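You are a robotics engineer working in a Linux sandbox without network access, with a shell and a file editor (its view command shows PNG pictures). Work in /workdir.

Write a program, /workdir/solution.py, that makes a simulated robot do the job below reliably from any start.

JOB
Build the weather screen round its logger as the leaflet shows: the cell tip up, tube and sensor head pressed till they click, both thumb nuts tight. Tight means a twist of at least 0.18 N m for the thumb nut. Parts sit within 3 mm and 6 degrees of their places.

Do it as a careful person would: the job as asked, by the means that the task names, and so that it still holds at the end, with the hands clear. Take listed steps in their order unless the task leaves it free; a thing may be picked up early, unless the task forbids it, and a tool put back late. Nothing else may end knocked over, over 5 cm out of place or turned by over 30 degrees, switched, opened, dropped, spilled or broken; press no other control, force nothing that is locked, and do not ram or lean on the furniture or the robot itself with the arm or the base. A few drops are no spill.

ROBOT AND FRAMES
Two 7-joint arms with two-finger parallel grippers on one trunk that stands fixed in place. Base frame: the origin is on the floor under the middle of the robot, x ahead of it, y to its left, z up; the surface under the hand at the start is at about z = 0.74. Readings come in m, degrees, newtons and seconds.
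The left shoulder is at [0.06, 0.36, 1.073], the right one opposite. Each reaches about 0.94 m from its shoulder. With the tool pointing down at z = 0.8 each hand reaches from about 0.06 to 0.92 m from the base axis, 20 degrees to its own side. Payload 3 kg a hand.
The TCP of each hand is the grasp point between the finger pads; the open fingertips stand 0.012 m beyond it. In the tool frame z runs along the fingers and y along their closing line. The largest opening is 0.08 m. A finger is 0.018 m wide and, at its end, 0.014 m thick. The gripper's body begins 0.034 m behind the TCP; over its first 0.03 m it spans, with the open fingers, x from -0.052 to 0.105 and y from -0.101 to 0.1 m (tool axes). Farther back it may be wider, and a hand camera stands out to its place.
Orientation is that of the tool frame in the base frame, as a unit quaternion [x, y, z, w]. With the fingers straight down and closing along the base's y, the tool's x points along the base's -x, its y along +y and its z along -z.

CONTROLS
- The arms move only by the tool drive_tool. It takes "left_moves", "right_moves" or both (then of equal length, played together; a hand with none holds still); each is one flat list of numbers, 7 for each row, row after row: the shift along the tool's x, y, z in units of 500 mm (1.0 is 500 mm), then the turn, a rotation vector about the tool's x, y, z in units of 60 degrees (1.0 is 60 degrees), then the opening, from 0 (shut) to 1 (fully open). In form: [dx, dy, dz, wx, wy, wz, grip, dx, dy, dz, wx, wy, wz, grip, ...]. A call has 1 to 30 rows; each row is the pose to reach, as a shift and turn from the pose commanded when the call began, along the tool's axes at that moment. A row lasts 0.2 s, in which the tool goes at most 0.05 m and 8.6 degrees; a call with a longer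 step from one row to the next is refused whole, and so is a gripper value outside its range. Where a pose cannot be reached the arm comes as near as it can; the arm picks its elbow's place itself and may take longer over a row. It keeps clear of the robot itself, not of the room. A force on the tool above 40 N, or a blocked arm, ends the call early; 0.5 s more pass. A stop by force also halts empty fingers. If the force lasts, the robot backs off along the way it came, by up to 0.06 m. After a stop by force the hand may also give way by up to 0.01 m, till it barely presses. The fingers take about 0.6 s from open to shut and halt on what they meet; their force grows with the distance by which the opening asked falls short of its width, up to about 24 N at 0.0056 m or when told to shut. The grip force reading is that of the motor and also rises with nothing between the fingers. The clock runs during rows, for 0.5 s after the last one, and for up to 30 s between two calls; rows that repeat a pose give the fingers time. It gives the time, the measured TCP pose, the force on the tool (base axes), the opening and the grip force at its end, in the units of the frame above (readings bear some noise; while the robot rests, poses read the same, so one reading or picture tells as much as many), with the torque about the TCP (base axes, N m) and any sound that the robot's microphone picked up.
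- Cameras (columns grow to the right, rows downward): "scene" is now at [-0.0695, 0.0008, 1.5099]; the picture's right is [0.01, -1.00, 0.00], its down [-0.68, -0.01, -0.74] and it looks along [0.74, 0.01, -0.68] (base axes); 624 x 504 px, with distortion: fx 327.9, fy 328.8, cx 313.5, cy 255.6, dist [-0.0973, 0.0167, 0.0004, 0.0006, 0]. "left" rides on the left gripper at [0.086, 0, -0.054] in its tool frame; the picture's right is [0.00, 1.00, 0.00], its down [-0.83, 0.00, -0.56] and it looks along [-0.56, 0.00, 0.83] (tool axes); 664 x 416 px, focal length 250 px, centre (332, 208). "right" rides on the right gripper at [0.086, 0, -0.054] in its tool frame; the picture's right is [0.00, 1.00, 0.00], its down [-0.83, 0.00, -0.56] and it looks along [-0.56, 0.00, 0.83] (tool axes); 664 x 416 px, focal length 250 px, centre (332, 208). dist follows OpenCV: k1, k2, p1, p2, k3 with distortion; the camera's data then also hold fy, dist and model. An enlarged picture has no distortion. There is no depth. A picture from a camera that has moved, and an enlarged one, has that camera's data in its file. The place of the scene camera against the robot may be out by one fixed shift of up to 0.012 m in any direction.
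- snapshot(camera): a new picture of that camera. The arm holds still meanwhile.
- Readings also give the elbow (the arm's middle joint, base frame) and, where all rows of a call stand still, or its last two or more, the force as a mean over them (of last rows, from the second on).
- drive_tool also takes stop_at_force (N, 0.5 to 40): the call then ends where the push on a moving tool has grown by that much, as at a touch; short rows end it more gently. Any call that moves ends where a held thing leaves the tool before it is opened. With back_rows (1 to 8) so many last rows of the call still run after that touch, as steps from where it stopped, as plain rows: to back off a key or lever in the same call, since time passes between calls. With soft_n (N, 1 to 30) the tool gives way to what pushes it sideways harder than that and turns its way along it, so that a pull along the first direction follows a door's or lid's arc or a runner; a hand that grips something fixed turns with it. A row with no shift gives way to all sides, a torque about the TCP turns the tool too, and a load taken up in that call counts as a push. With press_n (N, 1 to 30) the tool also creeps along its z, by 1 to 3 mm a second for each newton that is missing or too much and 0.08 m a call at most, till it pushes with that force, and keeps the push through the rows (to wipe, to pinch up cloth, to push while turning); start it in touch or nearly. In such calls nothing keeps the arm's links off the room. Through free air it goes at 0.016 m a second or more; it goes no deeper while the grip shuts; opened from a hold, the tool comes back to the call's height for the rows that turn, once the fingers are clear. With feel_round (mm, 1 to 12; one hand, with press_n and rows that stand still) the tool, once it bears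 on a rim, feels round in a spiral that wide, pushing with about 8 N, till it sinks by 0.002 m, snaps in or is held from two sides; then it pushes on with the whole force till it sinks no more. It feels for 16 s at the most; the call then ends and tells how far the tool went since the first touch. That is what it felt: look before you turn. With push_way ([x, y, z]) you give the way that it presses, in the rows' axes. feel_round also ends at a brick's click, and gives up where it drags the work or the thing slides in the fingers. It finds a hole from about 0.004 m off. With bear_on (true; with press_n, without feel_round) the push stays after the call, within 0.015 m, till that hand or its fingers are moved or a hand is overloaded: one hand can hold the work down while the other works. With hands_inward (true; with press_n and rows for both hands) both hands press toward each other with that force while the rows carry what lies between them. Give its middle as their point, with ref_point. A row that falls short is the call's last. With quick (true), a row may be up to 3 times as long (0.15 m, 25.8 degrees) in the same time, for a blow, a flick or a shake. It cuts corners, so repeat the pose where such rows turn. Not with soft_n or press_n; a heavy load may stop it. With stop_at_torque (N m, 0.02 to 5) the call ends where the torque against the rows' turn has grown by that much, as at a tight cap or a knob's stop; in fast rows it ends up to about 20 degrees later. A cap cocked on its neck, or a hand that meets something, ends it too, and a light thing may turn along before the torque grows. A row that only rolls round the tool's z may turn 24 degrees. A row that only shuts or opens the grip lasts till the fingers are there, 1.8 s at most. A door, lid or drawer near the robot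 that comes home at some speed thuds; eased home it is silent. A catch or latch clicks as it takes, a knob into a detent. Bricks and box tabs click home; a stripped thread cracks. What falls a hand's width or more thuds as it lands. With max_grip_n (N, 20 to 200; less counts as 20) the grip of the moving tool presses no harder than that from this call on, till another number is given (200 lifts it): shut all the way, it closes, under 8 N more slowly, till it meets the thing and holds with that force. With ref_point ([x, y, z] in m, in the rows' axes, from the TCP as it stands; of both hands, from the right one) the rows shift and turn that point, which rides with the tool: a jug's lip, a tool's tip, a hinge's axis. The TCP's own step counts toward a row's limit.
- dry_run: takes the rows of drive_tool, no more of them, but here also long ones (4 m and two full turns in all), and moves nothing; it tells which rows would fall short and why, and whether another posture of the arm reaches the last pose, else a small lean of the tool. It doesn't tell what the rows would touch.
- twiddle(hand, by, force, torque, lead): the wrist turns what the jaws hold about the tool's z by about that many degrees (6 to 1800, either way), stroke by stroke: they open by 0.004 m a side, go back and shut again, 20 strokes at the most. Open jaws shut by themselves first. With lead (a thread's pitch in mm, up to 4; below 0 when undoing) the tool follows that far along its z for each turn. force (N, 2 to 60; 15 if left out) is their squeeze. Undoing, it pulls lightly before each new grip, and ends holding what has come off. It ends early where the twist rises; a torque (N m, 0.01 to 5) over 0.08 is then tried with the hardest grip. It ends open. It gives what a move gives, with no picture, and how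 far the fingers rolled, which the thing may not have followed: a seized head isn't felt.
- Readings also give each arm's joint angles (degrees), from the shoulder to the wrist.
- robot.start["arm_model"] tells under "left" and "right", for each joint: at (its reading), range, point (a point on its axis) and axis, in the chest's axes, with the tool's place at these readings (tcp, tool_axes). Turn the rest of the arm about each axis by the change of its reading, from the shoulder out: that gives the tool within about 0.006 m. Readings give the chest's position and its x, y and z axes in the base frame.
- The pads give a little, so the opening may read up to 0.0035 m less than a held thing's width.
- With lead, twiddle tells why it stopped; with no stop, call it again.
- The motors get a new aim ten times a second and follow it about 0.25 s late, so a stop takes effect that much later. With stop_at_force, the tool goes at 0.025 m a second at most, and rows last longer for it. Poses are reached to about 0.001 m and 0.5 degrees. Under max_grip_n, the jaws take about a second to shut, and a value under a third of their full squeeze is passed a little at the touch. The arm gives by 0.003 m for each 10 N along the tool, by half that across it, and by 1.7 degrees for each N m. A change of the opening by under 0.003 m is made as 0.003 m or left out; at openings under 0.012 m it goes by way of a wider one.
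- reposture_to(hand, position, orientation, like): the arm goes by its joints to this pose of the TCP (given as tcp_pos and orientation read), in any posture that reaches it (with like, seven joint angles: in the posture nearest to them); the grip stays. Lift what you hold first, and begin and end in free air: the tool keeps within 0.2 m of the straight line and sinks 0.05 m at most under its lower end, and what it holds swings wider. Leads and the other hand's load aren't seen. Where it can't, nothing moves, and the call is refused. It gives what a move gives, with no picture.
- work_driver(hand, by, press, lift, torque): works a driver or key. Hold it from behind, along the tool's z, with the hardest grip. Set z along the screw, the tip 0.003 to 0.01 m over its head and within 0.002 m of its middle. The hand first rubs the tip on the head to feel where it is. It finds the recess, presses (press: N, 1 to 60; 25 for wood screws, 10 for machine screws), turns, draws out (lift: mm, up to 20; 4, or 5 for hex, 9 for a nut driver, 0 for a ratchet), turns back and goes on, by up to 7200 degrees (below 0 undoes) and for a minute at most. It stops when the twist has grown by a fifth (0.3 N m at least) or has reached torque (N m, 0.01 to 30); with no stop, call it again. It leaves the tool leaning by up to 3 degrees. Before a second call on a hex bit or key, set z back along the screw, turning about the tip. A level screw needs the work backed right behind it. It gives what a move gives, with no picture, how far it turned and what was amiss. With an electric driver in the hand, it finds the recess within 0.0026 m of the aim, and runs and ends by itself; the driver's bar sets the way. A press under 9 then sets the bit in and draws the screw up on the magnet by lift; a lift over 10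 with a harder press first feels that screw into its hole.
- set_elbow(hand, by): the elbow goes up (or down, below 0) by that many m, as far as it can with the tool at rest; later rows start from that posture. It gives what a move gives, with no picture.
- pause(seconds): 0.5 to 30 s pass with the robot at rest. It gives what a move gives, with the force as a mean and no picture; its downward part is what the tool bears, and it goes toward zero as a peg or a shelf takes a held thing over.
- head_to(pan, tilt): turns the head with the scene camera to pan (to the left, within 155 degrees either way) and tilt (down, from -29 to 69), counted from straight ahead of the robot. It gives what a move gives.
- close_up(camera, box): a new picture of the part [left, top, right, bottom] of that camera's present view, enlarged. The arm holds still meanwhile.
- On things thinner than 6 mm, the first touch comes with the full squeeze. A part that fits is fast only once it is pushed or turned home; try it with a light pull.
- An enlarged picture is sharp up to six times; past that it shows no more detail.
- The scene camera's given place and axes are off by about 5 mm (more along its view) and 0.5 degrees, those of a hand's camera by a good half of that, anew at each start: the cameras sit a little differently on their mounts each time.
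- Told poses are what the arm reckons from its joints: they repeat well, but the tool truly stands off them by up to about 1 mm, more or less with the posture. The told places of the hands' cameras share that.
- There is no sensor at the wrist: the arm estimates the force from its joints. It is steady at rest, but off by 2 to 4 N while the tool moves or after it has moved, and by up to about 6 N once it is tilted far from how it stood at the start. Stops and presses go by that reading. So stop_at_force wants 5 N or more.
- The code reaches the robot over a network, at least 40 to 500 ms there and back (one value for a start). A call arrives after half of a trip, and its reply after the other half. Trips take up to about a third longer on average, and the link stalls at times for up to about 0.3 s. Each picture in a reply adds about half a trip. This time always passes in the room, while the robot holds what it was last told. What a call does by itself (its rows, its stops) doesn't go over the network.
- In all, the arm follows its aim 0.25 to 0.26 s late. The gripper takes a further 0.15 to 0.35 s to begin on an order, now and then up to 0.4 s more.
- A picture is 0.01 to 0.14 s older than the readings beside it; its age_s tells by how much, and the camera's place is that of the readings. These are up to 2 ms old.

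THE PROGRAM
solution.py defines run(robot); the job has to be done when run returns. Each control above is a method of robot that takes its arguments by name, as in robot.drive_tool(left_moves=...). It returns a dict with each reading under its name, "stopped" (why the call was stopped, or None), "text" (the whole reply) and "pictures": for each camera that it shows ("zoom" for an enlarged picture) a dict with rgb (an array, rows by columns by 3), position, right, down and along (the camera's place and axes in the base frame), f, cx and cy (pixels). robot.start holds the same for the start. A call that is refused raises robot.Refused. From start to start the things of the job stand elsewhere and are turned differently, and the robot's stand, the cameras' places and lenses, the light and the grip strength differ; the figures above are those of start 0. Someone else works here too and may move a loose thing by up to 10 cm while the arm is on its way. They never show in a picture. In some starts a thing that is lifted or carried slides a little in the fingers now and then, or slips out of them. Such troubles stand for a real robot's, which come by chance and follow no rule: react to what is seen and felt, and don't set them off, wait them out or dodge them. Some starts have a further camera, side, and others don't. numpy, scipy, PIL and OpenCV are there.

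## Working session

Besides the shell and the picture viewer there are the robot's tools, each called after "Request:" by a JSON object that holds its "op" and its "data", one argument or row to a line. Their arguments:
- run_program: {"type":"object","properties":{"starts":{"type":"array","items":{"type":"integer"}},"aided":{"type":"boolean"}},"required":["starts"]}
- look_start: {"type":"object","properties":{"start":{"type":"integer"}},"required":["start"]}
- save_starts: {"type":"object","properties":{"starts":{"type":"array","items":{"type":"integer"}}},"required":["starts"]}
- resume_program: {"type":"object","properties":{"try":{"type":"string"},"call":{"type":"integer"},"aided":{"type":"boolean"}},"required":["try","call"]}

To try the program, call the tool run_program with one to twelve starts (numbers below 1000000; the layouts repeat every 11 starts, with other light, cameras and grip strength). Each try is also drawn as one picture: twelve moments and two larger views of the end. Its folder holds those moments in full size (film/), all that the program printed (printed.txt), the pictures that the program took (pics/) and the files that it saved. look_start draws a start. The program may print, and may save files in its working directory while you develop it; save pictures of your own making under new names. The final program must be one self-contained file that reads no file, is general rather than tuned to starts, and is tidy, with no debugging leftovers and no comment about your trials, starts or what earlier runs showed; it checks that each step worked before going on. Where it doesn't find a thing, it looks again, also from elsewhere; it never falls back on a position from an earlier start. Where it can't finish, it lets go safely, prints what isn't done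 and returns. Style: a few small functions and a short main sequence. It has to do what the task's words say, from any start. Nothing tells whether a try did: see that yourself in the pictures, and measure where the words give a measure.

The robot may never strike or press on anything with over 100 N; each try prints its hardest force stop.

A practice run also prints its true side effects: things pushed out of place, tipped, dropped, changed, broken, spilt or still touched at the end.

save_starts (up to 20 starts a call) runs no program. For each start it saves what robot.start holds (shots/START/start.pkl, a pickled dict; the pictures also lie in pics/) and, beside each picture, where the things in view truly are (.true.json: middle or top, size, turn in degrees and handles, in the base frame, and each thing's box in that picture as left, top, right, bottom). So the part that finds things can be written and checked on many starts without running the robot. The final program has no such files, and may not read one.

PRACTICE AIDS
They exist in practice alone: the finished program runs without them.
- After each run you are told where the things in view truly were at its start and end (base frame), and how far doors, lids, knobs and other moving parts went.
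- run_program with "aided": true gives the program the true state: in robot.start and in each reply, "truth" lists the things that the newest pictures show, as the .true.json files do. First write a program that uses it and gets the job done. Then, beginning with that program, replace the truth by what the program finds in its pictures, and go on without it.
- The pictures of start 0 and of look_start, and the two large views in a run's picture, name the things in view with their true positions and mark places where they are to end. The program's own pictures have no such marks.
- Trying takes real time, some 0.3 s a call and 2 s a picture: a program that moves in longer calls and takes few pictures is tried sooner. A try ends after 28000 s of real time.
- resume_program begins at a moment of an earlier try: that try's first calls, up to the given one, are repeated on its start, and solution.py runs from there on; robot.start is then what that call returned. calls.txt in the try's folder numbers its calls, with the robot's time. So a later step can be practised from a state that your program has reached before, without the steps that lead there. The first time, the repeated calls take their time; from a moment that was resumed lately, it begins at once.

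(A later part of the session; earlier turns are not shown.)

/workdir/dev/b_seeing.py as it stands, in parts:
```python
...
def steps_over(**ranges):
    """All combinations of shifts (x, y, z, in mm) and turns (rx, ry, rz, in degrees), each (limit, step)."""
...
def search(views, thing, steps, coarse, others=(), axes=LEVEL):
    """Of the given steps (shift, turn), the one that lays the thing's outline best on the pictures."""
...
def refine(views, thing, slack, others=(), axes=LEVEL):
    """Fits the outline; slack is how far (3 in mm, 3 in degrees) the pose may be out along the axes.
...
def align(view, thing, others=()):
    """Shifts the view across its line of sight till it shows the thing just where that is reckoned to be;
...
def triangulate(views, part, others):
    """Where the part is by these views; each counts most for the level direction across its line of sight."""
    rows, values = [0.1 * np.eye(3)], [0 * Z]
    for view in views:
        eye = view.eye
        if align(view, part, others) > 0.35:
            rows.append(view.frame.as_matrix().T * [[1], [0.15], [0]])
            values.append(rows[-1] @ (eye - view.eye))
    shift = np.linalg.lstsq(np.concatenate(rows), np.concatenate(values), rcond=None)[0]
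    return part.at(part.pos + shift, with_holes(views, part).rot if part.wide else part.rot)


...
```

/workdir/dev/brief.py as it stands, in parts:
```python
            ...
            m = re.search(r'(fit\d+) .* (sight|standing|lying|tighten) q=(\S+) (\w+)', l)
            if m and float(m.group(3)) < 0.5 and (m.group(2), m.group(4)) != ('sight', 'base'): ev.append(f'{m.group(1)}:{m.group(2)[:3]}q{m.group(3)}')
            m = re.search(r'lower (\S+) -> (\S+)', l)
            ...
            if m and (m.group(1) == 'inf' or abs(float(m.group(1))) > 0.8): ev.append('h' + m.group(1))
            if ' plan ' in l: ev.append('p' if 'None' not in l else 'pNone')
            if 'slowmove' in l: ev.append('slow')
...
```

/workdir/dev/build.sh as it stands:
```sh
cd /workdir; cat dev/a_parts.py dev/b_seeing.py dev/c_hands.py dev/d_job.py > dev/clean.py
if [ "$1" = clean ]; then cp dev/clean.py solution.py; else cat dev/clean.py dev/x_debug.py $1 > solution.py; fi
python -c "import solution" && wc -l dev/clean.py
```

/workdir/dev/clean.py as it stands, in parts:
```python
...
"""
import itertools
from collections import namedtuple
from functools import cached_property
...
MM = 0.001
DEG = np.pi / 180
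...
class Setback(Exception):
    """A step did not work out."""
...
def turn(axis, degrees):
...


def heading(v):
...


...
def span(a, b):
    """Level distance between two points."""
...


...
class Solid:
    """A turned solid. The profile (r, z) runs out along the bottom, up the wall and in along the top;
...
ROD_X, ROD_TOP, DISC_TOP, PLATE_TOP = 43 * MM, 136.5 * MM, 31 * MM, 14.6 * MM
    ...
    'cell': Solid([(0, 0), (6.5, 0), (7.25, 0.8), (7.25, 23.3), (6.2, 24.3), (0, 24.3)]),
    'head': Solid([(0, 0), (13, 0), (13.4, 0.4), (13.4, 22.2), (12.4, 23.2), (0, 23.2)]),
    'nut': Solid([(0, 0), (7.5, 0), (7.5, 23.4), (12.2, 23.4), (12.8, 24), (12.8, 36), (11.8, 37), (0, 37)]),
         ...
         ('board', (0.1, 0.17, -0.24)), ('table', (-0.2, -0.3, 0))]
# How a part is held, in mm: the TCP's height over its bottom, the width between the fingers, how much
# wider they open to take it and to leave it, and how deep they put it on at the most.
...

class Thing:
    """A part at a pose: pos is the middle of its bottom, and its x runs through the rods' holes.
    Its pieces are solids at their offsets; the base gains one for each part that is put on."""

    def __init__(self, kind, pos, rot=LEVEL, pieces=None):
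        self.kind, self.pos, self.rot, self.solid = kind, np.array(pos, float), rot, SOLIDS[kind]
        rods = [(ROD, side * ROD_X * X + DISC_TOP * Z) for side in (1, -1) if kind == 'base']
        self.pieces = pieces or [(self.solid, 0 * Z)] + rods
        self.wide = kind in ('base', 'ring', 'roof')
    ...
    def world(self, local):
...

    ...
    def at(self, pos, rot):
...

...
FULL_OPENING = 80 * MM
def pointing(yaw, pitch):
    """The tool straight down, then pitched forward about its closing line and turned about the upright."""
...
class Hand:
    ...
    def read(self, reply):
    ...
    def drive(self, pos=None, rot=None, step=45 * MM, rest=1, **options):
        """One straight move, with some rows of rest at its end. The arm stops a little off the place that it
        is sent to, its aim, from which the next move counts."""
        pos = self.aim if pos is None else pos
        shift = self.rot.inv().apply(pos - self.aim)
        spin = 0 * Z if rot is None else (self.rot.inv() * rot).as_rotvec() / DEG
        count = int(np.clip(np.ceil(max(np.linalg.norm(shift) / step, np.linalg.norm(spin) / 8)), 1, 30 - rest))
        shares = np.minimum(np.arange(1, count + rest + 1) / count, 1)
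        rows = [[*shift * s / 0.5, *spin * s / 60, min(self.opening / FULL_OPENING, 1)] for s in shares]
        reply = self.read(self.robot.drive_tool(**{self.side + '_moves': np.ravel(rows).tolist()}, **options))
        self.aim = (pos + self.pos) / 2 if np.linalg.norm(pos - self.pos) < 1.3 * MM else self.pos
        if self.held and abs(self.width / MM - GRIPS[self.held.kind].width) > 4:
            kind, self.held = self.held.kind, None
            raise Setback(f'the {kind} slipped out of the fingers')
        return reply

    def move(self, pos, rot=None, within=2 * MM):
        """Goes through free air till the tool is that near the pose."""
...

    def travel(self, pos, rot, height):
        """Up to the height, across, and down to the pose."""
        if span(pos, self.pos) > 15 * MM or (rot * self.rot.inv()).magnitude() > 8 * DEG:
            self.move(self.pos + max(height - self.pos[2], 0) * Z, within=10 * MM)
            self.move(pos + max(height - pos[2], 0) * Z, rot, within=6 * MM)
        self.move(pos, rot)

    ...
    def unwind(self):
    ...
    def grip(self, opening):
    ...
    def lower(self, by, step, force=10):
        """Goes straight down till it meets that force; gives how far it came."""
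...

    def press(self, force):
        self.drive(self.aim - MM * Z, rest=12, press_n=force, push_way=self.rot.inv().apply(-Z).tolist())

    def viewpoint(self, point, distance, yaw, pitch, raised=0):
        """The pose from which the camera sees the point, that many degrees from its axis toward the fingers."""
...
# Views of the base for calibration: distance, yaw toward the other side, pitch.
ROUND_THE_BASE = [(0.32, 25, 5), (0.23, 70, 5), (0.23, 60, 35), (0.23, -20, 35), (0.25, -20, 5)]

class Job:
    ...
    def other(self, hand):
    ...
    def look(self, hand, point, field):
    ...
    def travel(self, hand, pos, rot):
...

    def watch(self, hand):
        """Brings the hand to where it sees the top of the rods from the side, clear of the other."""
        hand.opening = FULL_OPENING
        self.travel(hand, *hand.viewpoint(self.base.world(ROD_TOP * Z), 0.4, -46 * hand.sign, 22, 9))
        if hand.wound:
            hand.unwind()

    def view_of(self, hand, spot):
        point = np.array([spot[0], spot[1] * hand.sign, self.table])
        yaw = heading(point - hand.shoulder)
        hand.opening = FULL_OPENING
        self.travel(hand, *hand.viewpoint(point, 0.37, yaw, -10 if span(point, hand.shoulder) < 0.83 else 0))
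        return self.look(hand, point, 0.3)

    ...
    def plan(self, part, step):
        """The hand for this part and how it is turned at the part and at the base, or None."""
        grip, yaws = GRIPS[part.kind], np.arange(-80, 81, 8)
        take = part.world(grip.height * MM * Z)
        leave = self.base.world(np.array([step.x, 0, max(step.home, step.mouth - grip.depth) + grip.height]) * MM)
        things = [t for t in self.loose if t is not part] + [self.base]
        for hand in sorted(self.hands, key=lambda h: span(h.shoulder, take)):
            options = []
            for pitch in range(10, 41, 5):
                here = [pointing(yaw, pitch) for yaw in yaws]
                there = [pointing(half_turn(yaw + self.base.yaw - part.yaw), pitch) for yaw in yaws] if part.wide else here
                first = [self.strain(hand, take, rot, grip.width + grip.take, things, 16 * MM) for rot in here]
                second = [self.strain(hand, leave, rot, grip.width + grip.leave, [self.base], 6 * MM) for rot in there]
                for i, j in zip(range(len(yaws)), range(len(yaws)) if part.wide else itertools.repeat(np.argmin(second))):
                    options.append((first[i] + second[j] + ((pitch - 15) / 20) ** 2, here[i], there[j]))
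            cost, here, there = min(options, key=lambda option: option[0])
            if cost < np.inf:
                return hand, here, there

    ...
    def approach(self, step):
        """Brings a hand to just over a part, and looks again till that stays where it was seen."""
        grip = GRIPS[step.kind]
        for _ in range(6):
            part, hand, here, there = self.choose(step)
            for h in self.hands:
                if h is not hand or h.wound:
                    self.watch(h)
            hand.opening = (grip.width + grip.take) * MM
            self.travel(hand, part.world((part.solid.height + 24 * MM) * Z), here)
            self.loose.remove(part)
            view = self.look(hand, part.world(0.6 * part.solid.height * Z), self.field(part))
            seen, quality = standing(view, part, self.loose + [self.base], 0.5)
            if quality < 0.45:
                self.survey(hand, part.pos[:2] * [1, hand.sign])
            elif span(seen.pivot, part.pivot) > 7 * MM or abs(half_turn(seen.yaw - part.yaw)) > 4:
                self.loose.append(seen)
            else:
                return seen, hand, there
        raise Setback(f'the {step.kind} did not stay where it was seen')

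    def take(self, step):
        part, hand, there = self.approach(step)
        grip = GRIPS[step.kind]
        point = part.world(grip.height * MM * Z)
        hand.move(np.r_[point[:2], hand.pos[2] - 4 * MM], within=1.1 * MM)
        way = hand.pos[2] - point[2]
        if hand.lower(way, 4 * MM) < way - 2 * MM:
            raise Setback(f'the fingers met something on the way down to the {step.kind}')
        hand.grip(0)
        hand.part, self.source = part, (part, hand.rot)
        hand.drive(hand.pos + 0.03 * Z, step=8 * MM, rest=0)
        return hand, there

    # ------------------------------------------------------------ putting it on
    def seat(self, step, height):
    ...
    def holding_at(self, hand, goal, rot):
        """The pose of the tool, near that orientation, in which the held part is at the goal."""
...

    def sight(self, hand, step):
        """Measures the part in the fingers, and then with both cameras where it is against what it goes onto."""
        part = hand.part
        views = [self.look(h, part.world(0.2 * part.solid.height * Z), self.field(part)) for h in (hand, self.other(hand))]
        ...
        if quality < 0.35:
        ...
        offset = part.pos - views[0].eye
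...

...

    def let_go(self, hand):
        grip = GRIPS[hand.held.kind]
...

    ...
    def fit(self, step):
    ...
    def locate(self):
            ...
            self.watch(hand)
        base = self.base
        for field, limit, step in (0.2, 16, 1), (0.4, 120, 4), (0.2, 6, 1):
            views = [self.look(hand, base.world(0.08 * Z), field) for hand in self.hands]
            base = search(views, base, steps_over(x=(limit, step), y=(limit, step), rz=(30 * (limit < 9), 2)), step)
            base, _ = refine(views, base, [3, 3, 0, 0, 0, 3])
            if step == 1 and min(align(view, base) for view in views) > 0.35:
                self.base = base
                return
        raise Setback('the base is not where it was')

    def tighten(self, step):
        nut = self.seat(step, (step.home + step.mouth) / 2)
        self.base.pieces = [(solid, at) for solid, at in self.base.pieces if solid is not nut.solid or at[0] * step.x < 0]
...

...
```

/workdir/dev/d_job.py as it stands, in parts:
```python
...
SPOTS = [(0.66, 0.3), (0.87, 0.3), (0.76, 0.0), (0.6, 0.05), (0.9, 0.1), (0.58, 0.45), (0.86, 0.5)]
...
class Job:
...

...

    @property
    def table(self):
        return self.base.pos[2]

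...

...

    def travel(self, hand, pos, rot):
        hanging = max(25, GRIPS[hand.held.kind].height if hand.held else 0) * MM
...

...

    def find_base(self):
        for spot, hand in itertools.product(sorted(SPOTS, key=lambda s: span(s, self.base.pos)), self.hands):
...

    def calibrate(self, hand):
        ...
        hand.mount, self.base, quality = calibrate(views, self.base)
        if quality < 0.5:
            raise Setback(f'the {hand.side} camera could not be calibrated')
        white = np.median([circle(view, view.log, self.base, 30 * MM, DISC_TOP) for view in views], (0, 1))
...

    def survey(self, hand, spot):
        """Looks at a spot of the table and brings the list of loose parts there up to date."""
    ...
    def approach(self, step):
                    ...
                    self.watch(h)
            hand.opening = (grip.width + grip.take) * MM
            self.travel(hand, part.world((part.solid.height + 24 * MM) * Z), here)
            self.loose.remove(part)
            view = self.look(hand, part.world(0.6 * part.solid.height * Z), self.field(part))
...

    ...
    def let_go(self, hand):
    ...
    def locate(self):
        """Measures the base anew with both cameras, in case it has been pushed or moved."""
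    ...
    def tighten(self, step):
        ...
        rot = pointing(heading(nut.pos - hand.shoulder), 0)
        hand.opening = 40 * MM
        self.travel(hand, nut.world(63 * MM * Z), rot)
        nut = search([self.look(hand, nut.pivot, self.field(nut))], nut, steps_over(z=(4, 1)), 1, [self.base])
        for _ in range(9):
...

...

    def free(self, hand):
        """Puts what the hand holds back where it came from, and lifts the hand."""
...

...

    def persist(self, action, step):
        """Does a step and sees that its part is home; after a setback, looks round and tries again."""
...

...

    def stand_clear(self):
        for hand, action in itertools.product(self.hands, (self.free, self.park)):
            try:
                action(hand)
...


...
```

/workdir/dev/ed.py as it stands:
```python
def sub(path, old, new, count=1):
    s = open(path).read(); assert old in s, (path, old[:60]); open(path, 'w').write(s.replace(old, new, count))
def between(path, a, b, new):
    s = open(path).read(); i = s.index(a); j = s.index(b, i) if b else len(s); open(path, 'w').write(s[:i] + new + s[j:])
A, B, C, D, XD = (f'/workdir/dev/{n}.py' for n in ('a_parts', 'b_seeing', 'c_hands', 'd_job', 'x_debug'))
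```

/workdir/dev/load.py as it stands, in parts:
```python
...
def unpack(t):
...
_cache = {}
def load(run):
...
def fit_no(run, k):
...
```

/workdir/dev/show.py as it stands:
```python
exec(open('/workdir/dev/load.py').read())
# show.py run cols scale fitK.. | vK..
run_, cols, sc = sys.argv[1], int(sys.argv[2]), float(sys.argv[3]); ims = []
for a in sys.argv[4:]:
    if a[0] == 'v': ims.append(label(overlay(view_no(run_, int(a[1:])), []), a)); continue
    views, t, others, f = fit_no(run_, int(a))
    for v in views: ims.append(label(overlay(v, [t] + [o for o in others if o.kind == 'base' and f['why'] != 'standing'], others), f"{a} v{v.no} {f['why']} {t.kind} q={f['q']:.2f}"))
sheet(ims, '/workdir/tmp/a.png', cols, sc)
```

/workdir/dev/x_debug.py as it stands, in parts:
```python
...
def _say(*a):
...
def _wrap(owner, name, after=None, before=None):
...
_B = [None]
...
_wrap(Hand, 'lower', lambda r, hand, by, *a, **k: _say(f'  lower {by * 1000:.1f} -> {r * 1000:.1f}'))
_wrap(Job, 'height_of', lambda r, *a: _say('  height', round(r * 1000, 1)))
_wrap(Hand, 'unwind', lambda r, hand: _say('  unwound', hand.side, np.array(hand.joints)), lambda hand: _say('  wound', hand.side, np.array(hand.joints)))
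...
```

```bash
cd /workdir && cat > tmp/e1.py <<'E'
exec(open('/workdir/dev/ed.py').read())
# parts
sub(A, "    'head': Solid([(0, 0), (13, 0), (13.4, 0.4), (13.4, 22.2), (12.4, 23.2), (0, 23.2)]),",
 "    'head': Solid([(0, 0), (13, 0)] + [(13.4, z) for z in (0.4, 10.8, 13.8, 16.8, 22.2)] + [(12.4, 23.2), (0, 23.2)],\n                  creases=(3, 4, 5)),")
between(A, "# How a part is held", "class Thing", '''# How a part is held, in mm: the TCP's height over its bottom, the width between the fingers, and how much
# wider they open to take it and to leave it.
Grip = namedtuple('Grip', 'height width take leave')
GRIPS = {'spacer': Grip(18, 13, 18, 5.5), 'ring': Grip(28, 56, 20, 11), 'roof': Grip(39, 37.5, 22, 9),
         'tube': Grip(101, 19, 20, 9), 'cell': Grip(29.3, 13.5, 18, 10), 'head': Grip(25, 26, 18, 10),
         'nut': Grip(38, 24.5, 15, 11)}
# The leaflet, in mm from the middle of the base's bottom: each part's place along the rods' line, and the
# height of its bottom where it begins to go on, where it is let go, and where it is home.
Step = namedtuple('Step', 'kind x mouth leave home')
STOREY, RODS = 18.3, (-43, 43)


def spacers(storey):
    home = 31 + STOREY * storey
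    return [Step('spacer', x, 136.5, max(home + 8, 96.5), home) for x in RODS]


def plate(kind, storey):
    home = 35 + STOREY * storey
    return [Step(kind, 0, 124.3, max(home, 85.5), home)]


LEAFLET = [step for storey in range(4) for step in spacers(storey) + plate('ring', storey)]
LEAFLET += [Step('tube', 0, 52.5, 30.7, 30.7), Step('cell', 0, 125.7, 111, 111), Step('head', 0, 135.3, 117.5, 117.5)]
LEAFLET += spacers(4) + plate('roof', 4) + [Step('nut', x, 136.5, 129, 129) for x in RODS]
TIGHT_NUTS = [Step('nut', x, 129, 122.8, 122.8) for x in RODS]
CLICKING = ('tube', 'head')


''')
sub(B, "rows, values = [0.1 * np.eye(3)], [0 * Z]", "rows, values = [0.15 * np.eye(3)], [0 * Z]")
sub(B, "[[1], [0.15], [0]]", "[[1], [0.2], [0]]")
sub(C, '''    def press(self, force):
        self.drive(self.aim - MM * Z, rest=12, press_n=force, push_way=self.rot.inv().apply(-Z).tolist())
''', '''    def press(self, force, **options):
        self.drive(rest=12, press_n=force, push_way=self.rot.inv().apply(-Z).tolist(), **options)
''')
sub(D, "(0.32, 25, 5), (0.23, 70, 5)", "(0.38, 46, 22), (0.23, 70, 5)")
between(D, "    def watch(self, hand):", "    def view_of", '''    def watch(self, hand, beside=0):
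        """Brings the hand to where it sees the top of the rods, across the other hand's heading."""
        yaw = -hand.sign * np.clip(46 - hand.sign * beside, 46, 80)
        hand.opening = FULL_OPENING
        self.travel(hand, *hand.viewpoint(self.base.world(ROD_TOP * Z), 0.4, yaw, 22, 9))
        if hand.wound:
            hand.unwind()

''')
sub(D, "np.array([step.x, 0, max(step.home, step.mouth - grip.depth) + grip.height])", "np.array([step.x, 0, step.leave + grip.height])")
sub(D, '''            for h in self.hands:
                if h is not hand or h.wound:
                    self.watch(h)
''', '''            self.watch(self.other(hand), heading(-there.apply(X)))
            if hand.wound:
                self.watch(hand)
''')
between(D, "    def sight(self, hand, step):", "    def let_go", '''    def anchor(self, views, places, part):
        """Corrects the views by the base, and finely by its posts at these places; two also give its turn."""
        posts = self.base.posts(*places)
        if max([align(view, self.base, [part]) for view in views]) < 0.35:
            raise Setback('the base is not where it was')
        for view in views:
            align(view, posts, [self.base, part])
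        if len(places) > 1:
            self.base.rot = refine(views, posts, [1, 1, 0.2, 0, 0, 1], [self.base, part])[0].rot

    def sight(self, hand, step):
        """Measures the part in the fingers, and then with both cameras where it is against what it goes onto."""
        part = hand.part
        views = [self.look(h, part.world(0.2 * part.solid.height * Z), self.field(part)) for h in (hand, self.other(hand))]
        slid = search(views[:1], part, steps_over(x=(8, 1), z=(8, 1), ry=(20, 2.5)), 1, [self.base], hand.rot)
        fits = [refine(views[:1], guess, [2, 1.5, 2, 0.7, 3, 0.7], [self.base], hand.rot) for guess in (part, slid)]
        part, quality = max(fits, key=lambda fit: fit[1])
        if quality < 0.45:
            raise Setback(f'the {part.kind} does not sit right in the fingers')
        offset = part.pos - views[0].eye
        self.anchor(views, RODS if part.wide else [step.x], part)
        hand.part = triangulate(views, part.at(views[0].eye + offset, part.rot), [self.base])

    def line_up(self, hand, step, rot):
        """Brings the held part to just over the place where it goes on."""
        height = self.base.top / MM + 12
        self.travel(hand, *self.holding_at(hand, self.seat(step, height), rot))
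        for _ in range(5):
            self.sight(hand, step)
            pos, rot = self.holding_at(hand, self.seat(step, height), hand.rot)
            if np.linalg.norm(pos - hand.pos) < 2.5 * MM and (rot * hand.rot.inv()).magnitude() < 3 * DEG:
                return hand.move(*self.holding_at(hand, self.seat(step, step.mouth + 4), rot), within=1.1 * MM)
            hand.move(pos, rot, within=1.2 * MM)
        raise Setback(f'the {step.kind} could not be lined up')

    def short_of(self, hand, height):
        return hand.part.pos[2] - self.table - height * MM

    def insert(self, hand, step, rot):
        """Lowers the held part onto its rod or into its socket, feeling its way."""
        for attempt in range(4):
            self.line_up(hand, step, rot)
            hand.lower(self.short_of(hand, step.mouth - 5), 1.5 * MM)
            if attempt and self.short_of(hand, step.mouth - 5) > 1.5 * MM:
                hand.press(10, feel_round=3)
            if self.short_of(hand, step.mouth - 5) < 1.5 * MM:
                hand.lower(max(self.short_of(hand, step.leave), 0), 3 * MM, force=12)
            if self.short_of(hand, step.mouth - 10 if step.kind == 'spacer' else step.leave + 5.5 * (step.kind == 'tube') + 3) < 0:
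                return
            hand.move(hand.pos + (15 * MM - self.short_of(hand, step.mouth)) * Z)
        raise Setback(f'the {step.kind} did not go on')

''')
between(D, "        base = self.base\n        for field, limit", "    def tighten", '''        base = self.base
        for field, limit, step in (0.2, 16, 1), (0.4, 120, 4), (0.2, 6, 1):
            views = [self.look(hand, base.world(0.08 * Z), field) for hand in self.hands]
            base = search(views, base, steps_over(x=(limit, step), y=(limit, step)), step)
            base, _ = refine(views, base, [3, 3, 0, 0, 0, 0])
            if step == 1 and min([align(view, base) for view in views]) > 0.35:
                rods = search(views, base.posts(*RODS), steps_over(rz=(30, 1)), 1, [base])
                self.base = base.at(base.pos, refine(views, rods, [1, 1, 0.2, 0, 0, 2], [base])[0].rot)
                return
        raise Setback('the base is not where it was')

''')
E
python tmp/e1.py && sh dev/build.sh && cat > dev/t16.py <<'E'
exec(open('/workdir/dev/load.py').read())
# qualities by kind and purpose, heads refitted with the new model
import collections
q = collections.defaultdict(list)
for d in sorted(glob.glob('/workdir/runs/020*')):
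    run_ = d.split('/')[-1]; log = load(run_)
    for k, f in enumerate(log['fits']):
        if len(f['views']) == 1 and f['thing'][0] != 'base' and f['why'] in ('sight', 'standing', 'height_of'):
            if f['thing'][0] == 'head':
                views, t, o, _ = fit_no(run_, k)
                if f['why'] == 'sight':
                    rot = views[0].hands[0][1]
                    s = search(views, t, steps_over(x=(8, 1), z=(12, 1), ry=(20, 2.5)), 1, o, rot)
                    n, qq = refine(views, s, [2, 1.5, 2, 0.7, 3, 0.7], o, rot)
                else:
                    n, qq = refine(views, unpack(f['start']), [5, 5, .5, 0, 0, 0] if f['why'] == 'standing' else [.5, .5, 4, 1, 1, 1], o)
                print(run_[-2:], k, f['why'][:3], '%.2f>%.2f' % (f['q'], qq), (n.pos - t.pos) * 1000, end=' | ')
            q[f['why'], f['thing'][0]].append(f['q'])
    _cache.clear()
print()
for k in sorted(q): print(k, len(q[k]), np.round(np.sort(q[k])[:12] * 100), round(np.median(q[k]), 2))
E
python dev/t16.py
```

```text
986 dev/clean.py
44 281 sta 0.93>0.91 [ 0.1 -0.   0. ] | 44 282 sig 0.89>0.96 [-0.2 -0.   0.1] | 44 287 hei 0.82>0.84 [ 0. -0. -0.] | 45 122 sta 0.98>0.95 [ 0.1 -0.   0.1] | 45 123 sig 0.45>0.52 [-0.9 -0.4 -8.2] | 45 127 sig 0.58>0.72 [-5.  -0.7 -5.5] | 45 131 sig 0.61>0.55 [  0.2  -1.4 -10.7] | 45 135 sig 0.65>0.96 [ 3.2  0.1 -8.7] | 45 139 sig 0.71>0.92 [-7.2 -0.7 -9.9] | 45 143 sig 0.67>0.56 [ -3.8  -0.5 -12.8] | 45 147 sig 0.53>0.55 [ -4.3  -0.8 -12.3] | 45 155 hei 0.31>0.22 [ 0.   0.1 -0. ] | 45 157 hei 0.31>0.22 [-0.2  0.3  0.7] | 45 158 sta 0.98>0.94 [ 0.1 -0.   0. ] | 45 159 sig 0.93>0.96 [-0.1  0.   0. ] | 45 164 hei 0.84>0.82 [-0.2  0.2  0.2] | 46 174 sta 0.91>0.92 [ 0.1 -0.   0.1] | 46 175 sig 0.95>0.96 [-0.1 -0.   0. ] | 46 180 hei 0.90>0.84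 [-0.1  0.1  0.1] | 47 122 sta 0.84>0.88 [ 0.1 -0.   0. ] | 47 123 sig 0.97>0.96 [-0.1  0.   0. ] | 47 128 hei 0.78>0.83 [-0.1  0.1  0.1] | 48 110 sta 0.91>0.90 [ 0.  -0.   0.1] | 48 111 sig 0.99>0.95 [ 0. -0. -0.] | 48 116 hei 0.94>0.91 [-0.   0.1  0.1] | 50 159 sta 0.82>0.80 [ 0.3  0.1 -0. ] | 50 160 sig 0.88>0.90 [ 0.5  0.1 -0.2] | 50 165 hei 0.84>0.78 [-0.3  0.4  0.2] | 51 122 sta 0.98>0.93 [ 0.  -0.   0.1] | 51 123 sig 0.99>0.96 [-0. -0.  0.] | 51 128 hei 0.90>0.83 [-0.2  0.3  0.2] | 52 108 sta 0.90>0.90 [ 0.  -0.   0.1] | 52 109 sig 1.00>0.97 [-0.2  0.   0.1] | 52 113 sig 0.99>0.96 [-0.1  0.   0. ] | 52 118 hei 0.88>0.87 [-0.1  0.1  0.1] | 53 114 sta 0.80>0.85 [ 0.1  0.  -0. ] | 53 115 sig 0.98>0.74 [-0.5 -0.   0.4] | 53 120 hei 0.87>0.86 [-0.1  0.1  0.1] | 54 128 sta 0.96>0.93 [ 0.1 -0.   0. ] | 54 129 sig 0.98>0.98 [-0.1 -0.   0. ] | 54 134 hei 0.93>0.88 [-0.   0.1  0.1] | 
('height_of', 'cell') 14 [15. 15. 15. 15. 82. 82. 82. 85. 85. 88. 88. 91.] 0.84
('height_of', 'head') 12 [31. 31. 78. 82. 84. 84. 87. 88. 90. 90. 93. 94.] 0.86
('height_of', 'nut') 30 [ 6. 12. 74. 75. 75. 77. 79. 80. 80. 82. 83. 83.] 0.85
('height_of', 'ring') 70 [3. 5. 5. 6. 7. 7. 7. 7. 8. 8. 9. 9.] 0.77
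('height_of', 'roof') 7 [67. 70. 72. 74. 75. 80. 84.] 0.74
('height_of', 'spacer') 155 [ 6.  8.  8.  8.  9.  9.  9. 11. 11. 11. 12. 13.] 0.75
('height_of', 'tube') 10 [53. 56. 57. 59. 61. 62. 62. 62. 63. 63.] 0.61
('sight', 'cell') 30 [81. 83. 84. 84. 87. 87. 88. 89. 89. 92. 92. 93.] 0.95
('sight', 'head') 18 [45. 53. 58. 61. 65. 67. 71. 88. 89. 93. 95. 97.] 0.91
('sight', 'nut') 20 [90. 93. 93. 93. 93. 94. 94. 94. 94. 94. 95. 95.] 0.94
('sight', 'ring') 67 [38. 57. 62. 63. 63. 63. 64. 64. 66. 67. 68. 68.] 0.72
('sight', 'roof') 7 [72. 73. 73. 76. 76. 82. 82.] 0.76
('sight', 'spacer') 247 [32. 41. 42. 45. 48. 49. 51. 54. 54. 57. 61. 63.] 0.88
('sight', 'tube') 19 [76. 77. 77. 78. 80. 80. 81. 82. 83. 84. 85. 85.] 0.84
('standing', 'cell') 12 [73. 80. 87. 88. 90. 90. 91. 92. 92. 95. 95. 96.] 0.9
('standing', 'head') 11 [80. 82. 84. 90. 91. 91. 93. 96. 98. 98. 98.] 0.91
('standing', 'nut') 15 [76. 78. 78. 79. 79. 79. 79. 80. 82. 82. 82. 83.] 0.8
('standing', 'ring') 56 [10. 69. 74. 74. 74. 74. 74. 74. 74. 74. 74. 75.] 0.77
('standing', 'roof') 7 [69. 74. 75. 77. 77. 78. 79.] 0.77
('standing', 'spacer') 148 [31. 32. 32. 32. 34. 34. 34. 34. 35. 37. 37. 37.] 0.87
('standing', 'tube') 11 [62. 66. 67. 68. 70. 70. 70. 70. 71. 74. 75.] 0.7
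```

```bash
cd /workdir && awk '/STEP 15/{c++} c==1' runs/020_start44/log.txt | grep -v "base \[" | cut -c1-330 | head -40; python dev/show.py 020_start44 3 0.5 $(awk '/STEP 15/{c++} c==1' runs/020_start44/log.txt | grep -E "v\[[0-9]+, [0-9]+\] sight" | sed -E 's/.*fit([0-9]+) .*/\1/' | head -3)
```

```text
 974.3 STEP 15 Step(kind='spacer', x=-43, home=104.2, mouth=136.5) call 679 q3 [7, -4]
 974.3  plan spacer [ 938.3 -141.6  740.7] tilt [0. 0.] yaw 0.0 None
 974.3  plan spacer [ 617.1 -376.9  749.5] tilt [0. 0.] yaw 0.0 ('right', '(-0,15)', '(-56,15)')
 979.7   fit288 v[190] standing q=0.88 spacer [ 615.9 -376.7  750.4] tilt [0. 0.] yaw 0.0
 983.1   lower 16.6 -> 17.1
 991.9   fit289 v[191] sight q=0.76 spacer [752.9  13.8 892.6] tilt [-2.   2.9] yaw -56.3
 991.9   fit292 v[191, 192] sight q=0.65 spacer [751.   12.9 892. ] tilt [-2.   2.9] yaw -56.3
 994.0   fit293 v[193] sight q=0.76 spacer [751.3  20.6 895.1] tilt [ 2.5 -4.7] yaw -56.3
 994.0   fit296 v[193, 194] sight q=0.80 spacer [749.9  19.5 894.3] tilt [ 2.5 -4.7] yaw -56.3
 996.1   fit297 v[195] sight q=0.63 spacer [755.7  14.6 891.2] tilt [ 5.8 -8.8] yaw -55.9
 996.1   fit300 v[195, 196] sight q=0.68 spacer [754.4  13.3 890.2] tilt [ 5.8 -8.8] yaw -55.9
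1003.3   slowmove right [747.4  27.  913.4] ['#698 [ 1.4 -1.7 -0.9] [ 2.1  1.6 -0.3]', '#699 [ 1.3 -1.7 -0.8] [ 2.1  1.6 -0.3]', '#700 [ 1.3 -1.7 -0.8] [ 2.1  1.6 -0.3]', '#701 [ 1.3 -1.7 -0.8] [ 2.1  1.6 -0.3]']
1003.3   fit301 v[197] sight q=0.71 spacer [752.1  19.9 892.6] tilt [ 5.  -6.8] yaw -56.3
1003.3   fit304 v[197, 198] sight q=0.67 spacer [750.7  19.  891.8] tilt [ 5.  -6.8] yaw -56.3
1007.5   slowmove right [747.4  27.  913.4] ['#704 [ 1.6 -1.3 -0.3] [6.8 5.  0. ]', '#705 [ 1.6 -1.3 -0.3] [6.8 5.  0. ]', '#706 [ 1.6 -1.3 -0.3] [6.8 5.  0. ]', '#707 [ 1.6 -1.3 -0.3] [6.8 5.  0. ]']
1011.6 SETBACK the right hand did not get where it was sent (None) call 711
1015.0 SETBACK the right hand did not get where it was sent (None) call 715
1018.5 SETBACK the right hand did not get where it was sent (None) call 719
1021.9 SETBACK the right hand did not get where it was sent (None) call 723
1025.2 SETBACK the right hand did not get where it was sent (None) call 727
1026.7 SETBACK the spacer slipped out of the fingers call 728
1030.0 SETBACK the left hand did not get where it was sent (None) call 732
```

View /workdir/tmp/a.png

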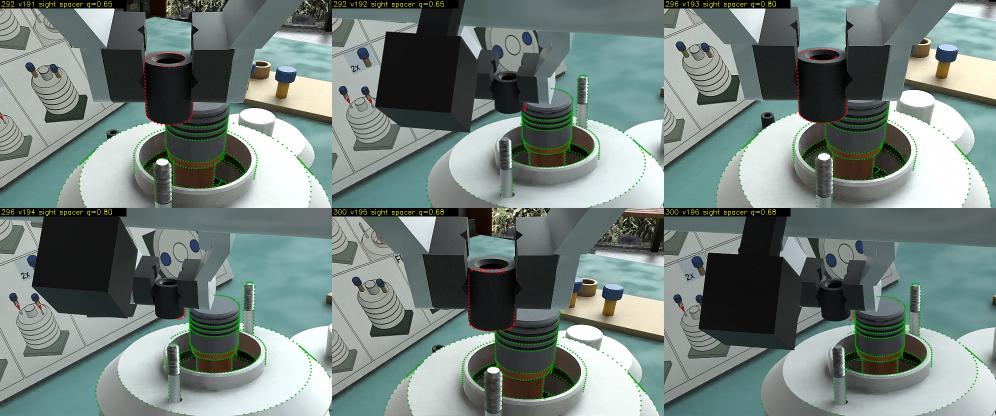

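```bash
cd /workdir && cat > tmp/e2.py <<'E'
exec(open('/workdir/dev/ed.py').read())
between(C, "    def travel(self, pos, rot, height):", "    @property\n    def wound", '''    def travel(self, pos, rot, height, opening):
        """Up to the height, across while empty fingers take that opening, and down to the pose."""
        far = span(pos, self.pos) > 15 * MM or (rot * self.rot.inv()).magnitude() > 8 * DEG
        if far:
            self.move(self.pos + max(height - self.pos[2], 0) * Z, within=10 * MM)
        self.opening = 0 if self.held else opening
        if far:
            self.move(pos + max(height - pos[2], 0) * Z, rot, within=6 * MM)
        self.move(pos, rot)

''')
between(D, "    def travel(self, hand, pos, rot):", "    def find_base", '''    def travel(self, hand, pos, rot, opening=FULL_OPENING):
        hanging = max(25, GRIPS[hand.held.kind].height if hand.held else 0) * MM
        hand.travel(pos, rot, self.table + self.base.top + hanging + 20 * MM, opening)

    def park(self, hand):
        self.travel(hand, np.array([0.55, 0.35 * hand.sign, self.table + 0.28]), pointing(0, 0))

    def watch(self, hand, beside=0):
        """Brings the hand to where it sees the top of the rods, across the other hand's heading."""
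        yaw = -hand.sign * np.clip(46 - hand.sign * beside, 46, 80)
        self.travel(hand, *hand.viewpoint(self.base.world(ROD_TOP * Z), 0.4, yaw, 22, 9))
        if hand.wound:
            hand.unwind()

    def view_of(self, hand, spot):
        point = np.array([spot[0], spot[1] * hand.sign, self.table])
        yaw = heading(point - hand.shoulder)
        self.travel(hand, *hand.viewpoint(point, 0.37, yaw, -10 if span(point, hand.shoulder) < 0.83 else 0))
        return self.look(hand, point, 0.3)

''')
sub(D, '''            hand.opening = (grip.width + grip.take) * MM
            self.travel(hand, part.world((part.solid.height + 24 * MM) * Z), here)
''', '''            self.travel(hand, part.world((part.solid.height + 24 * MM) * Z), here, (grip.width + grip.take) * MM)
''')
sub(D, "            if quality < 0.45:\n                self.survey", "            if quality < 0.55:\n                self.survey")
sub(D, "        if quality < 0.45:\n            raise Setback(f'the {part.kind} does not", "        if quality < 0.5:\n            raise Setback(f'the {part.kind} does not")
sub(D, '''        hand.opening = 40 * MM
        self.travel(hand, nut.world(63 * MM * Z), rot)
''', '''        self.travel(hand, nut.world(63 * MM * Z), rot, 40 * MM)
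''')
between(D, "    def insert(self, hand, step, rot):", "    def let_go", '''    def sink(self, hand, height, pace, within, feel):
        """Lowers the held part to that height, in mm; where it meets something, it may feel round for the way."""
        if self.short_of(hand, height) > 0:
            hand.lower(self.short_of(hand, height), pace * MM, force=11)
        if feel and self.short_of(hand, height) > within * MM:
            hand.press(10, feel_round=3)
        return self.short_of(hand, height) < within * MM

    def insert(self, hand, step, rot):
        """Puts the held part onto its rod or into its socket; after a miss it lifts it and looks again."""
        for attempt in range(4):
            self.line_up(hand, step, rot)
            if self.sink(hand, step.mouth - 5, 1.5, 1.5, attempt) and self.sink(hand, step.leave, 3, 6, attempt):
                return
            hand.move(hand.pos + (15 * MM - self.short_of(hand, step.mouth)) * Z)
        raise Setback(f'the {step.kind} did not go on')

''')
between(D, "    def free(self, hand):", "    def persist", '''    def put_back(self, hand):
        part, rot = self.source
        self.travel(hand, *self.holding_at(hand, part.at(part.pos + 12 * MM * Z, part.rot), rot))
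        hand.lower(20 * MM, 2 * MM)
        self.let_go(hand)

    def stand_clear(self):
        """Takes both hands away from the work, the farther one first; what one holds is put back."""
        for hand in sorted(self.hands, key=lambda h: -span(h.pos, self.base.pos)):
            for action in self.put_back, self.park:
                with contextlib.suppress(Setback, self.robot.Refused):
                    if hand.held or action == self.park:
                        action(hand)

    def recover(self):
        self.stand_clear()
        self.locate()
        for hand in self.hands:
            for spot in SPOTS[:2]:
                self.survey(hand, spot)
            self.watch(hand)

''')
between(D, "\n    def stand_clear(self):\n        for hand, action", "\n\ndef run", "")
sub(A, "import itertools\n", "import contextlib\nimport itertools\n")
# debug: brief needs the new sight lines; log feel_round
sub(XD, "_wrap(Job, 'height_of'", "_wrap(Hand, 'press', lambda r, hand, force, **k: _say('  press', force, k, (hand.pos - _B[0]) * 1000), lambda hand, *a, **k: _B.__setitem__(0, hand.pos))\n_wrap(Job, 'height_of'")
sub('/workdir/dev/brief.py', "            if ' plan ' in l:", "            m = re.search(r'press 10 .*\\[(.*)\\]', l)\n            if m: ev.append('feel(%s)' % ','.join(m.group(1).split()))\n            if ' plan ' in l:")
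sub('/workdir/dev/brief.py', "('sight', 'base')", "('sight', 'base') and m.group(2) != 'sight'")
E
python tmp/e2.py && sh dev/build.sh && sed -n '/def put_back/,$p' dev/d_job.py
```

```text
985 dev/clean.py
    def put_back(self, hand):
        part, rot = self.source
        self.travel(hand, *self.holding_at(hand, part.at(part.pos + 12 * MM * Z, part.rot), rot))
        hand.lower(20 * MM, 2 * MM)
        self.let_go(hand)

    def stand_clear(self):
        """Takes both hands away from the work, the farther one first; what one holds is put back."""
        for hand in sorted(self.hands, key=lambda h: -span(h.pos, self.base.pos)):
            for action in self.put_back, self.park:
                with contextlib.suppress(Setback, self.robot.Refused):
                    if hand.held or action == self.park:
                        action(hand)

    def recover(self):
        self.stand_clear()
        self.locate()
        for hand in self.hands:
            for spot in SPOTS[:2]:
                self.survey(hand, spot)
            self.watch(hand)

    def persist(self, action, step):
        """Does a step and sees that its part is home; after a setback, looks round and tries again."""
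        for attempt in range(4):
            try:
                if attempt:
                    self.recover()
                if not attempt or step in TIGHT_NUTS or not self.is_home(step):
                    action(step)
                    if not self.is_home(step):
                        raise Setback(f'the {step.kind} is not home')
                return self.base.pieces.append((SOLIDS[step.kind], np.array([step.x, 0, step.home]) * MM))
            except (Setback, self.robot.Refused) as setback:
                last = setback
        raise last

    def get_ready(self):
        for attempt in range(3):
            try:
                self.find_base()
                for hand in self.hands:
                    self.calibrate(hand)
                    for spot in SPOTS[:2]:
                        self.survey(hand, spot)
                return
            except (Setback, self.robot.Refused) as setback:
                last = setback
        raise last


def run(robot):
    job = Job(robot)
    to_do = [(job.fit, step) for step in LEAFLET] + [(job.tighten, step) for step in TIGHT_NUTS]
    try:
        job.get_ready()
        while to_do:
            job.persist(*to_do[0])
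            del to_do[0]
        print('The weather screen is built.')
    except (Setback, robot.Refused) as setback:
        print(f'Stopped, since {setback}. Not done:', ', '.join(f'{action.__name__} {step.kind}' for action, step in to_do))
    job.stand_clear()
```

```bash
cd /workdir && cat > tmp/e3.py <<'E'
exec(open('/workdir/dev/ed.py').read())
sub(C, "if self.held and abs(self.width / MM - GRIPS[self.held.kind].width) > 4:", "if self.held and self.width / MM < GRIPS[self.held.kind].width / 2:")
sub(D, '''        hand.grip(0)
        hand.part, self.source''', '''        hand.grip(0)
        if abs(hand.width / MM - grip.width) > 3:
            hand.grip((grip.width + grip.take) * MM)
            raise Setback(f'the fingers did not close on the {step.kind}')
        hand.part, self.source''')
E
python tmp/e3.py && sh dev/build.sh; grep -h "sight: " runs/020*/log.txt | awk '{print int($NF+0.5)}' | sort -n | uniq -c | tr '\n' ' '
```

```text
988 dev/clean.py
    167 12     107 13       5 18      14 19      19 24      18 26       2 37       5 38      41 55      26 56 
```

Request:
{"op": "run_program", "data": {
  "starts": [44,49,50,55]
}}

```text
start 44: the program ran to its end; ended at 1148 s after 557 calls; force stops 0; side effects: none; picture: runs/024_start44/film.png
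truly, at the start (base frame, m): screen base middle [0.764, -0.023, 0.808], turned -74.0 degrees; louvre ring middle [0.648, 0.175, 0.752], turned -85.0 degrees; louvre ring middle [0.671, 0.38, 0.752], turned -109.0 degrees; louvre ring middle [0.82, 0.162, 0.752], turned -72.0 degrees; louvre ring middle [0.86, 0.354, 0.752], turned -105.0 degrees; screen roof middle [0.806, -0.226, 0.759], turned -79.0 degrees; spacer middle [0.603, -0.176, 0.757], turned -87.0 degrees; spacer middle [0.606, -0.226, 0.757], turned -87.0 degrees; spacer middle [0.61, -0.276, 0.757], turned -87.0 degrees; spacer middle [0.613, -0.326, 0.757], turned -87.0 degrees; spacer middle [0.616, -0.375, 0.757], turned -87.0 degrees; spacer middle [0.653, -0.173, 0.757], turned -87.0 degrees; spacer middle [0.656, -0.223, 0.757], turned -87.0 degrees; spacer middle [0.659, -0.273, 0.757], turned -87.0 degrees; spacer middle [0.662, -0.323, 0.757], turned -87.0 degrees; spacer middle [0.665, -0.372, 0.757], turned -87.0 degrees
truly, at the end (base frame, m): screen base middle [0.764, -0.023, 0.808], turned -75.0 degrees; louvre ring middle [0.764, -0.022, 0.805], turned -74.0 degrees; louvre ring middle [0.764, -0.023, 0.842], turned -75.0 degrees; louvre ring middle [0.764, -0.022, 0.787], turned -74.0 degrees; louvre ring middle [0.764, -0.022, 0.824], turned -75.0 degrees; screen roof middle [0.764, -0.022, 0.868], turned -74.0 degrees; spacer middle [0.775, -0.064, 0.779], turned -90.0 degrees; spacer middle [0.775, -0.064, 0.797], turned -86.0 degrees; spacer middle [0.775, -0.064, 0.816], turned -86.0 degrees; spacer middle [0.776, -0.065, 0.834], turned -88.0 degrees; spacer middle [0.775, -0.064, 0.853], turned -137.0 degrees; spacer middle [0.753, 0.019, 0.779], turned -86.0 degrees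; spacer middle [0.752, 0.019, 0.797], turned -87.0 degrees; spacer middle [0.753, 0.019, 0.816], turned -87.0 degrees; spacer middle [0.753, 0.018, 0.834], turned -88.0 degrees; spacer middle [0.752, 0.018, 0.853], turned -120.0 degrees
The weather screen is built.
cpu 60 ['SETBACK the ring does not sit right in the fingers call 292']

start 49: the program ran to its end; ended at 1065 s after 513 calls; force stops 0; side effects: none; picture: runs/024_start49/film.png
truly, at the start (base frame, m): screen base middle [0.746, -0.009, 0.808], turned -89.0 degrees; louvre ring middle [0.658, 0.167, 0.752], turned -76.0 degrees; louvre ring middle [0.673, 0.339, 0.752], turned -93.0 degrees; louvre ring middle [0.84, 0.164, 0.752], turned -75.0 degrees; louvre ring middle [0.869, 0.375, 0.752], turned -79.0 degrees; screen roof middle [0.791, -0.255, 0.759], turned -90.0 degrees; spacer middle [0.617, -0.209, 0.757], turned -91.0 degrees; spacer middle [0.616, -0.259, 0.757], turned -91.0 degrees; spacer middle [0.615, -0.309, 0.757], turned -91.0 degrees; spacer middle [0.614, -0.359, 0.757], turned -91.0 degrees; spacer middle [0.613, -0.409, 0.757], turned -91.0 degrees; spacer middle [0.667, -0.21, 0.757], turned -91.0 degrees; spacer middle [0.666, -0.26, 0.757], turned -91.0 degrees; spacer middle [0.665, -0.31, 0.757], turned -91.0 degrees; spacer middle [0.664, -0.36, 0.757], turned -91.0 degrees; spacer middle [0.663, -0.41, 0.757], turned -91.0 degrees
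truly, at the end (base frame, m): screen base middle [0.745, -0.009, 0.808], turned -89.0 degrees; louvre ring middle [0.745, -0.008, 0.787], turned -88.0 degrees; louvre ring middle [0.746, -0.008, 0.824], turned -88.0 degrees; louvre ring middle [0.745, -0.008, 0.805], turned -89.0 degrees; louvre ring middle [0.746, -0.008, 0.842], turned -90.0 degrees; screen roof middle [0.745, -0.008, 0.868], turned -88.0 degrees; spacer middle [0.746, -0.051, 0.779], turned -90.0 degrees; spacer middle [0.746, -0.052, 0.797], turned -91.0 degrees; spacer middle [0.746, -0.051, 0.816], turned -94.0 degrees; spacer middle [0.746, -0.052, 0.834], turned -90.0 degrees; spacer middle [0.745, 0.034, 0.779], turned -91.0 degrees; spacer middle [0.745, 0.034, 0.797], turned -90.0 degrees; spacer middle [0.745, 0.034, 0.816], turned -90.0 degrees; spacer middle [0.745, 0.034, 0.834], turned -91.0 degrees; spacer middle [0.745, 0.034, 0.853], turned -107.0 degrees; logger cell middle [0.745, -0.008, 0.863], turned -86.0 degrees
The weather screen is built.
cpu 49 []

start 50: the program ran to its end; ended at 1123 s after 511 calls; force stops 0; side effects: none; picture: runs/024_start50/film.png
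truly, at the start (base frame, m): screen base middle [0.788, -0.02, 0.808], turned -79.0 degrees; louvre ring middle [0.667, 0.161, 0.752], turned -81.0 degrees; louvre ring middle [0.666, 0.337, 0.752], turned -98.0 degrees; louvre ring middle [0.845, 0.17, 0.752], turned -70.0 degrees; louvre ring middle [0.826, 0.366, 0.752], turned -83.0 degrees; screen roof middle [0.808, -0.203, 0.759], turned -77.0 degrees; spacer middle [0.607, -0.129, 0.757], turned -88.0 degrees; spacer middle [0.609, -0.179, 0.757], turned -88.0 degrees; spacer middle [0.611, -0.229, 0.757], turned -88.0 degrees; spacer middle [0.613, -0.279, 0.757], turned -88.0 degrees; spacer middle [0.615, -0.329, 0.757], turned -88.0 degrees; spacer middle [0.657, -0.127, 0.757], turned -88.0 degrees; spacer middle [0.659, -0.177, 0.757], turned -88.0 degrees; spacer middle [0.661, -0.227, 0.757], turned -88.0 degrees; spacer middle [0.663, -0.277, 0.757], turned -88.0 degrees; spacer middle [0.665, -0.327, 0.757], turned -88.0 degrees
truly, at the end (base frame, m): screen base middle [0.788, -0.019, 0.808], turned -79.0 degrees; louvre ring middle [0.789, -0.019, 0.805], turned -79.0 degrees; louvre ring middle [0.788, -0.019, 0.824], turned -79.0 degrees; louvre ring middle [0.789, -0.019, 0.787], turned -79.0 degrees; louvre ring middle [0.789, -0.02, 0.842], turned -79.0 degrees; screen roof middle [0.788, -0.019, 0.868], turned -80.0 degrees; spacer middle [0.78, 0.023, 0.797], turned -88.0 degrees; spacer middle [0.796, -0.061, 0.797], turned -88.0 degrees; spacer middle [0.796, -0.062, 0.816], turned -89.0 degrees; spacer middle [0.796, -0.062, 0.834], turned -88.0 degrees; spacer middle [0.796, -0.061, 0.853], turned -139.0 degrees; spacer middle [0.78, 0.023, 0.779], turned -88.0 degrees;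 spacer middle [0.796, -0.062, 0.779], turned -89.0 degrees; spacer middle [0.78, 0.023, 0.816], turned -92.0 degrees; spacer middle [0.78, 0.022, 0.834], turned -94.0 degrees; spacer middle [0.78, 0.023, 0.853], turned -112.0 degrees
The weather screen is built.
cpu 47 []

start 55: the program ran to its end; ended at 1090 s after 539 calls; force stops 0; side effects: none; picture: runs/024_start55/film.png
truly, at the start (base frame, m): screen base middle [0.764, -0.023, 0.808], turned -74.0 degrees; louvre ring middle [0.648, 0.175, 0.752], turned -85.0 degrees; louvre ring middle [0.671, 0.38, 0.752], turned -109.0 degrees; louvre ring middle [0.82, 0.162, 0.752], turned -72.0 degrees; louvre ring middle [0.86, 0.353, 0.752], turned -105.0 degrees; screen roof middle [0.806, -0.226, 0.759], turned -79.0 degrees; spacer middle [0.603, -0.176, 0.757], turned -87.0 degrees; spacer middle [0.606, -0.226, 0.757], turned -87.0 degrees; spacer middle [0.609, -0.276, 0.757], turned -87.0 degrees; spacer middle [0.612, -0.326, 0.757], turned -87.0 degrees; spacer middle [0.615, -0.376, 0.757], turned -87.0 degrees; spacer middle [0.653, -0.173, 0.757], turned -87.0 degrees; spacer middle [0.656, -0.223, 0.757], turned -87.0 degrees; spacer middle [0.659, -0.273, 0.757], turned -87.0 degrees; spacer middle [0.662, -0.323, 0.757], turned -87.0 degrees; spacer middle [0.665, -0.373, 0.757], turned -87.0 degrees
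truly, at the end (base frame, m): screen base middle [0.764, -0.023, 0.808], turned -74.0 degrees; louvre ring middle [0.765, -0.023, 0.805], turned -74.0 degrees; louvre ring middle [0.764, -0.023, 0.842], turned -74.0 degrees; louvre ring middle [0.764, -0.024, 0.787], turned -74.0 degrees; louvre ring middle [0.765, -0.022, 0.824], turned -74.0 degrees; screen roof middle [0.764, -0.022, 0.868], turned -75.0 degrees; spacer middle [0.776, -0.064, 0.779], turned -87.0 degrees; spacer middle [0.776, -0.064, 0.797], turned -86.0 degrees; spacer middle [0.776, -0.065, 0.816], turned -88.0 degrees; spacer middle [0.776, -0.065, 0.834], turned -89.0 degrees; spacer middle [0.752, 0.018, 0.779], turned -85.0 degrees; spacer middle [0.753, 0.018, 0.797], turned -88.0 degrees; spacer middle [0.752, 0.019, 0.816], turned -86.0 degrees; spacer middle [0.753, 0.018, 0.834], turned -89.0 degrees; logger cell middle [0.764, -0.023, 0.863], turned -84.0 degrees; logger tube middle [0.764, -0.023, 0.818], turned -96.0 degrees
The weather screen is built.
cpu 58 ['SETBACK the tube slipped out of the fingers call 298']
```

```bash
cd /workdir; python dev/brief.py 024 | cut -c1-1100
```

```text
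== 024_start44
1 spacer #63: p s(-0,-2,0) s | 6 spacer #171: p s s h1.0 | 10 spacer #256: p s(-0,-2,-1) s | 11 ring #278: p 
     SETBACK the ring does not sit right in the fingers call 292 L20.0>8.7 survey survey survey survey hinf | 12 tube #335: p s(-3,-2,0) s L17.0>13.0 snap | 13 cell #361: p s(-2,-1,-3) s | 14 head #382: p s snap | 19 nut #487: p s(-2,-2,0) s L1.8>0.1 | 20 nut #508: 480 480 480 480 295T | 21 nut #532: 480 480 480 480 242T
== 024_start49
12 tube #293: p s snap | 14 head #334: survey p s snap | 17 roof #395: p s L9.0>4.1 sy3.8 s | 20 nut #463: 480 480 480 480 264T | 21 nut #488: 480 480 480 480 242T
== 024_start50
12 tube #282: p s(1,-3,0) L16.7>15.0 snap h-1.0 | 14 head #322: p s L13.5>6.8 s s s L13.1>11.4 snap | 19 nut #440: p s(-4,-1,2) s L1.7>0.0 | 20 nut #461: 480 480 480 480 254T | 21 nut #485: 480 480 480 480 232T
== 024_start55
11 ring #261: p s L29.3>11.9 s L29.3>10.6 feel(-0.5,0.5,-17.6) h-1.0 | 12 tube #289: p 
     SETBACK the tube slipped out of the fingers call 298 survey survey survey survey hinf | 12 tube #318: p s(-3,-1,2) s L16.7>14.3 snap | 13 cell #341: p s L8.8>5.8 s | 14 head #367: survey p s L12.3>10.4 snap | 19 nut #468: p s s L1.7>0.0 | 20 nut #489: 480 480 480 480 281T | 21 nut #513: 480 480 480 480 242T
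```

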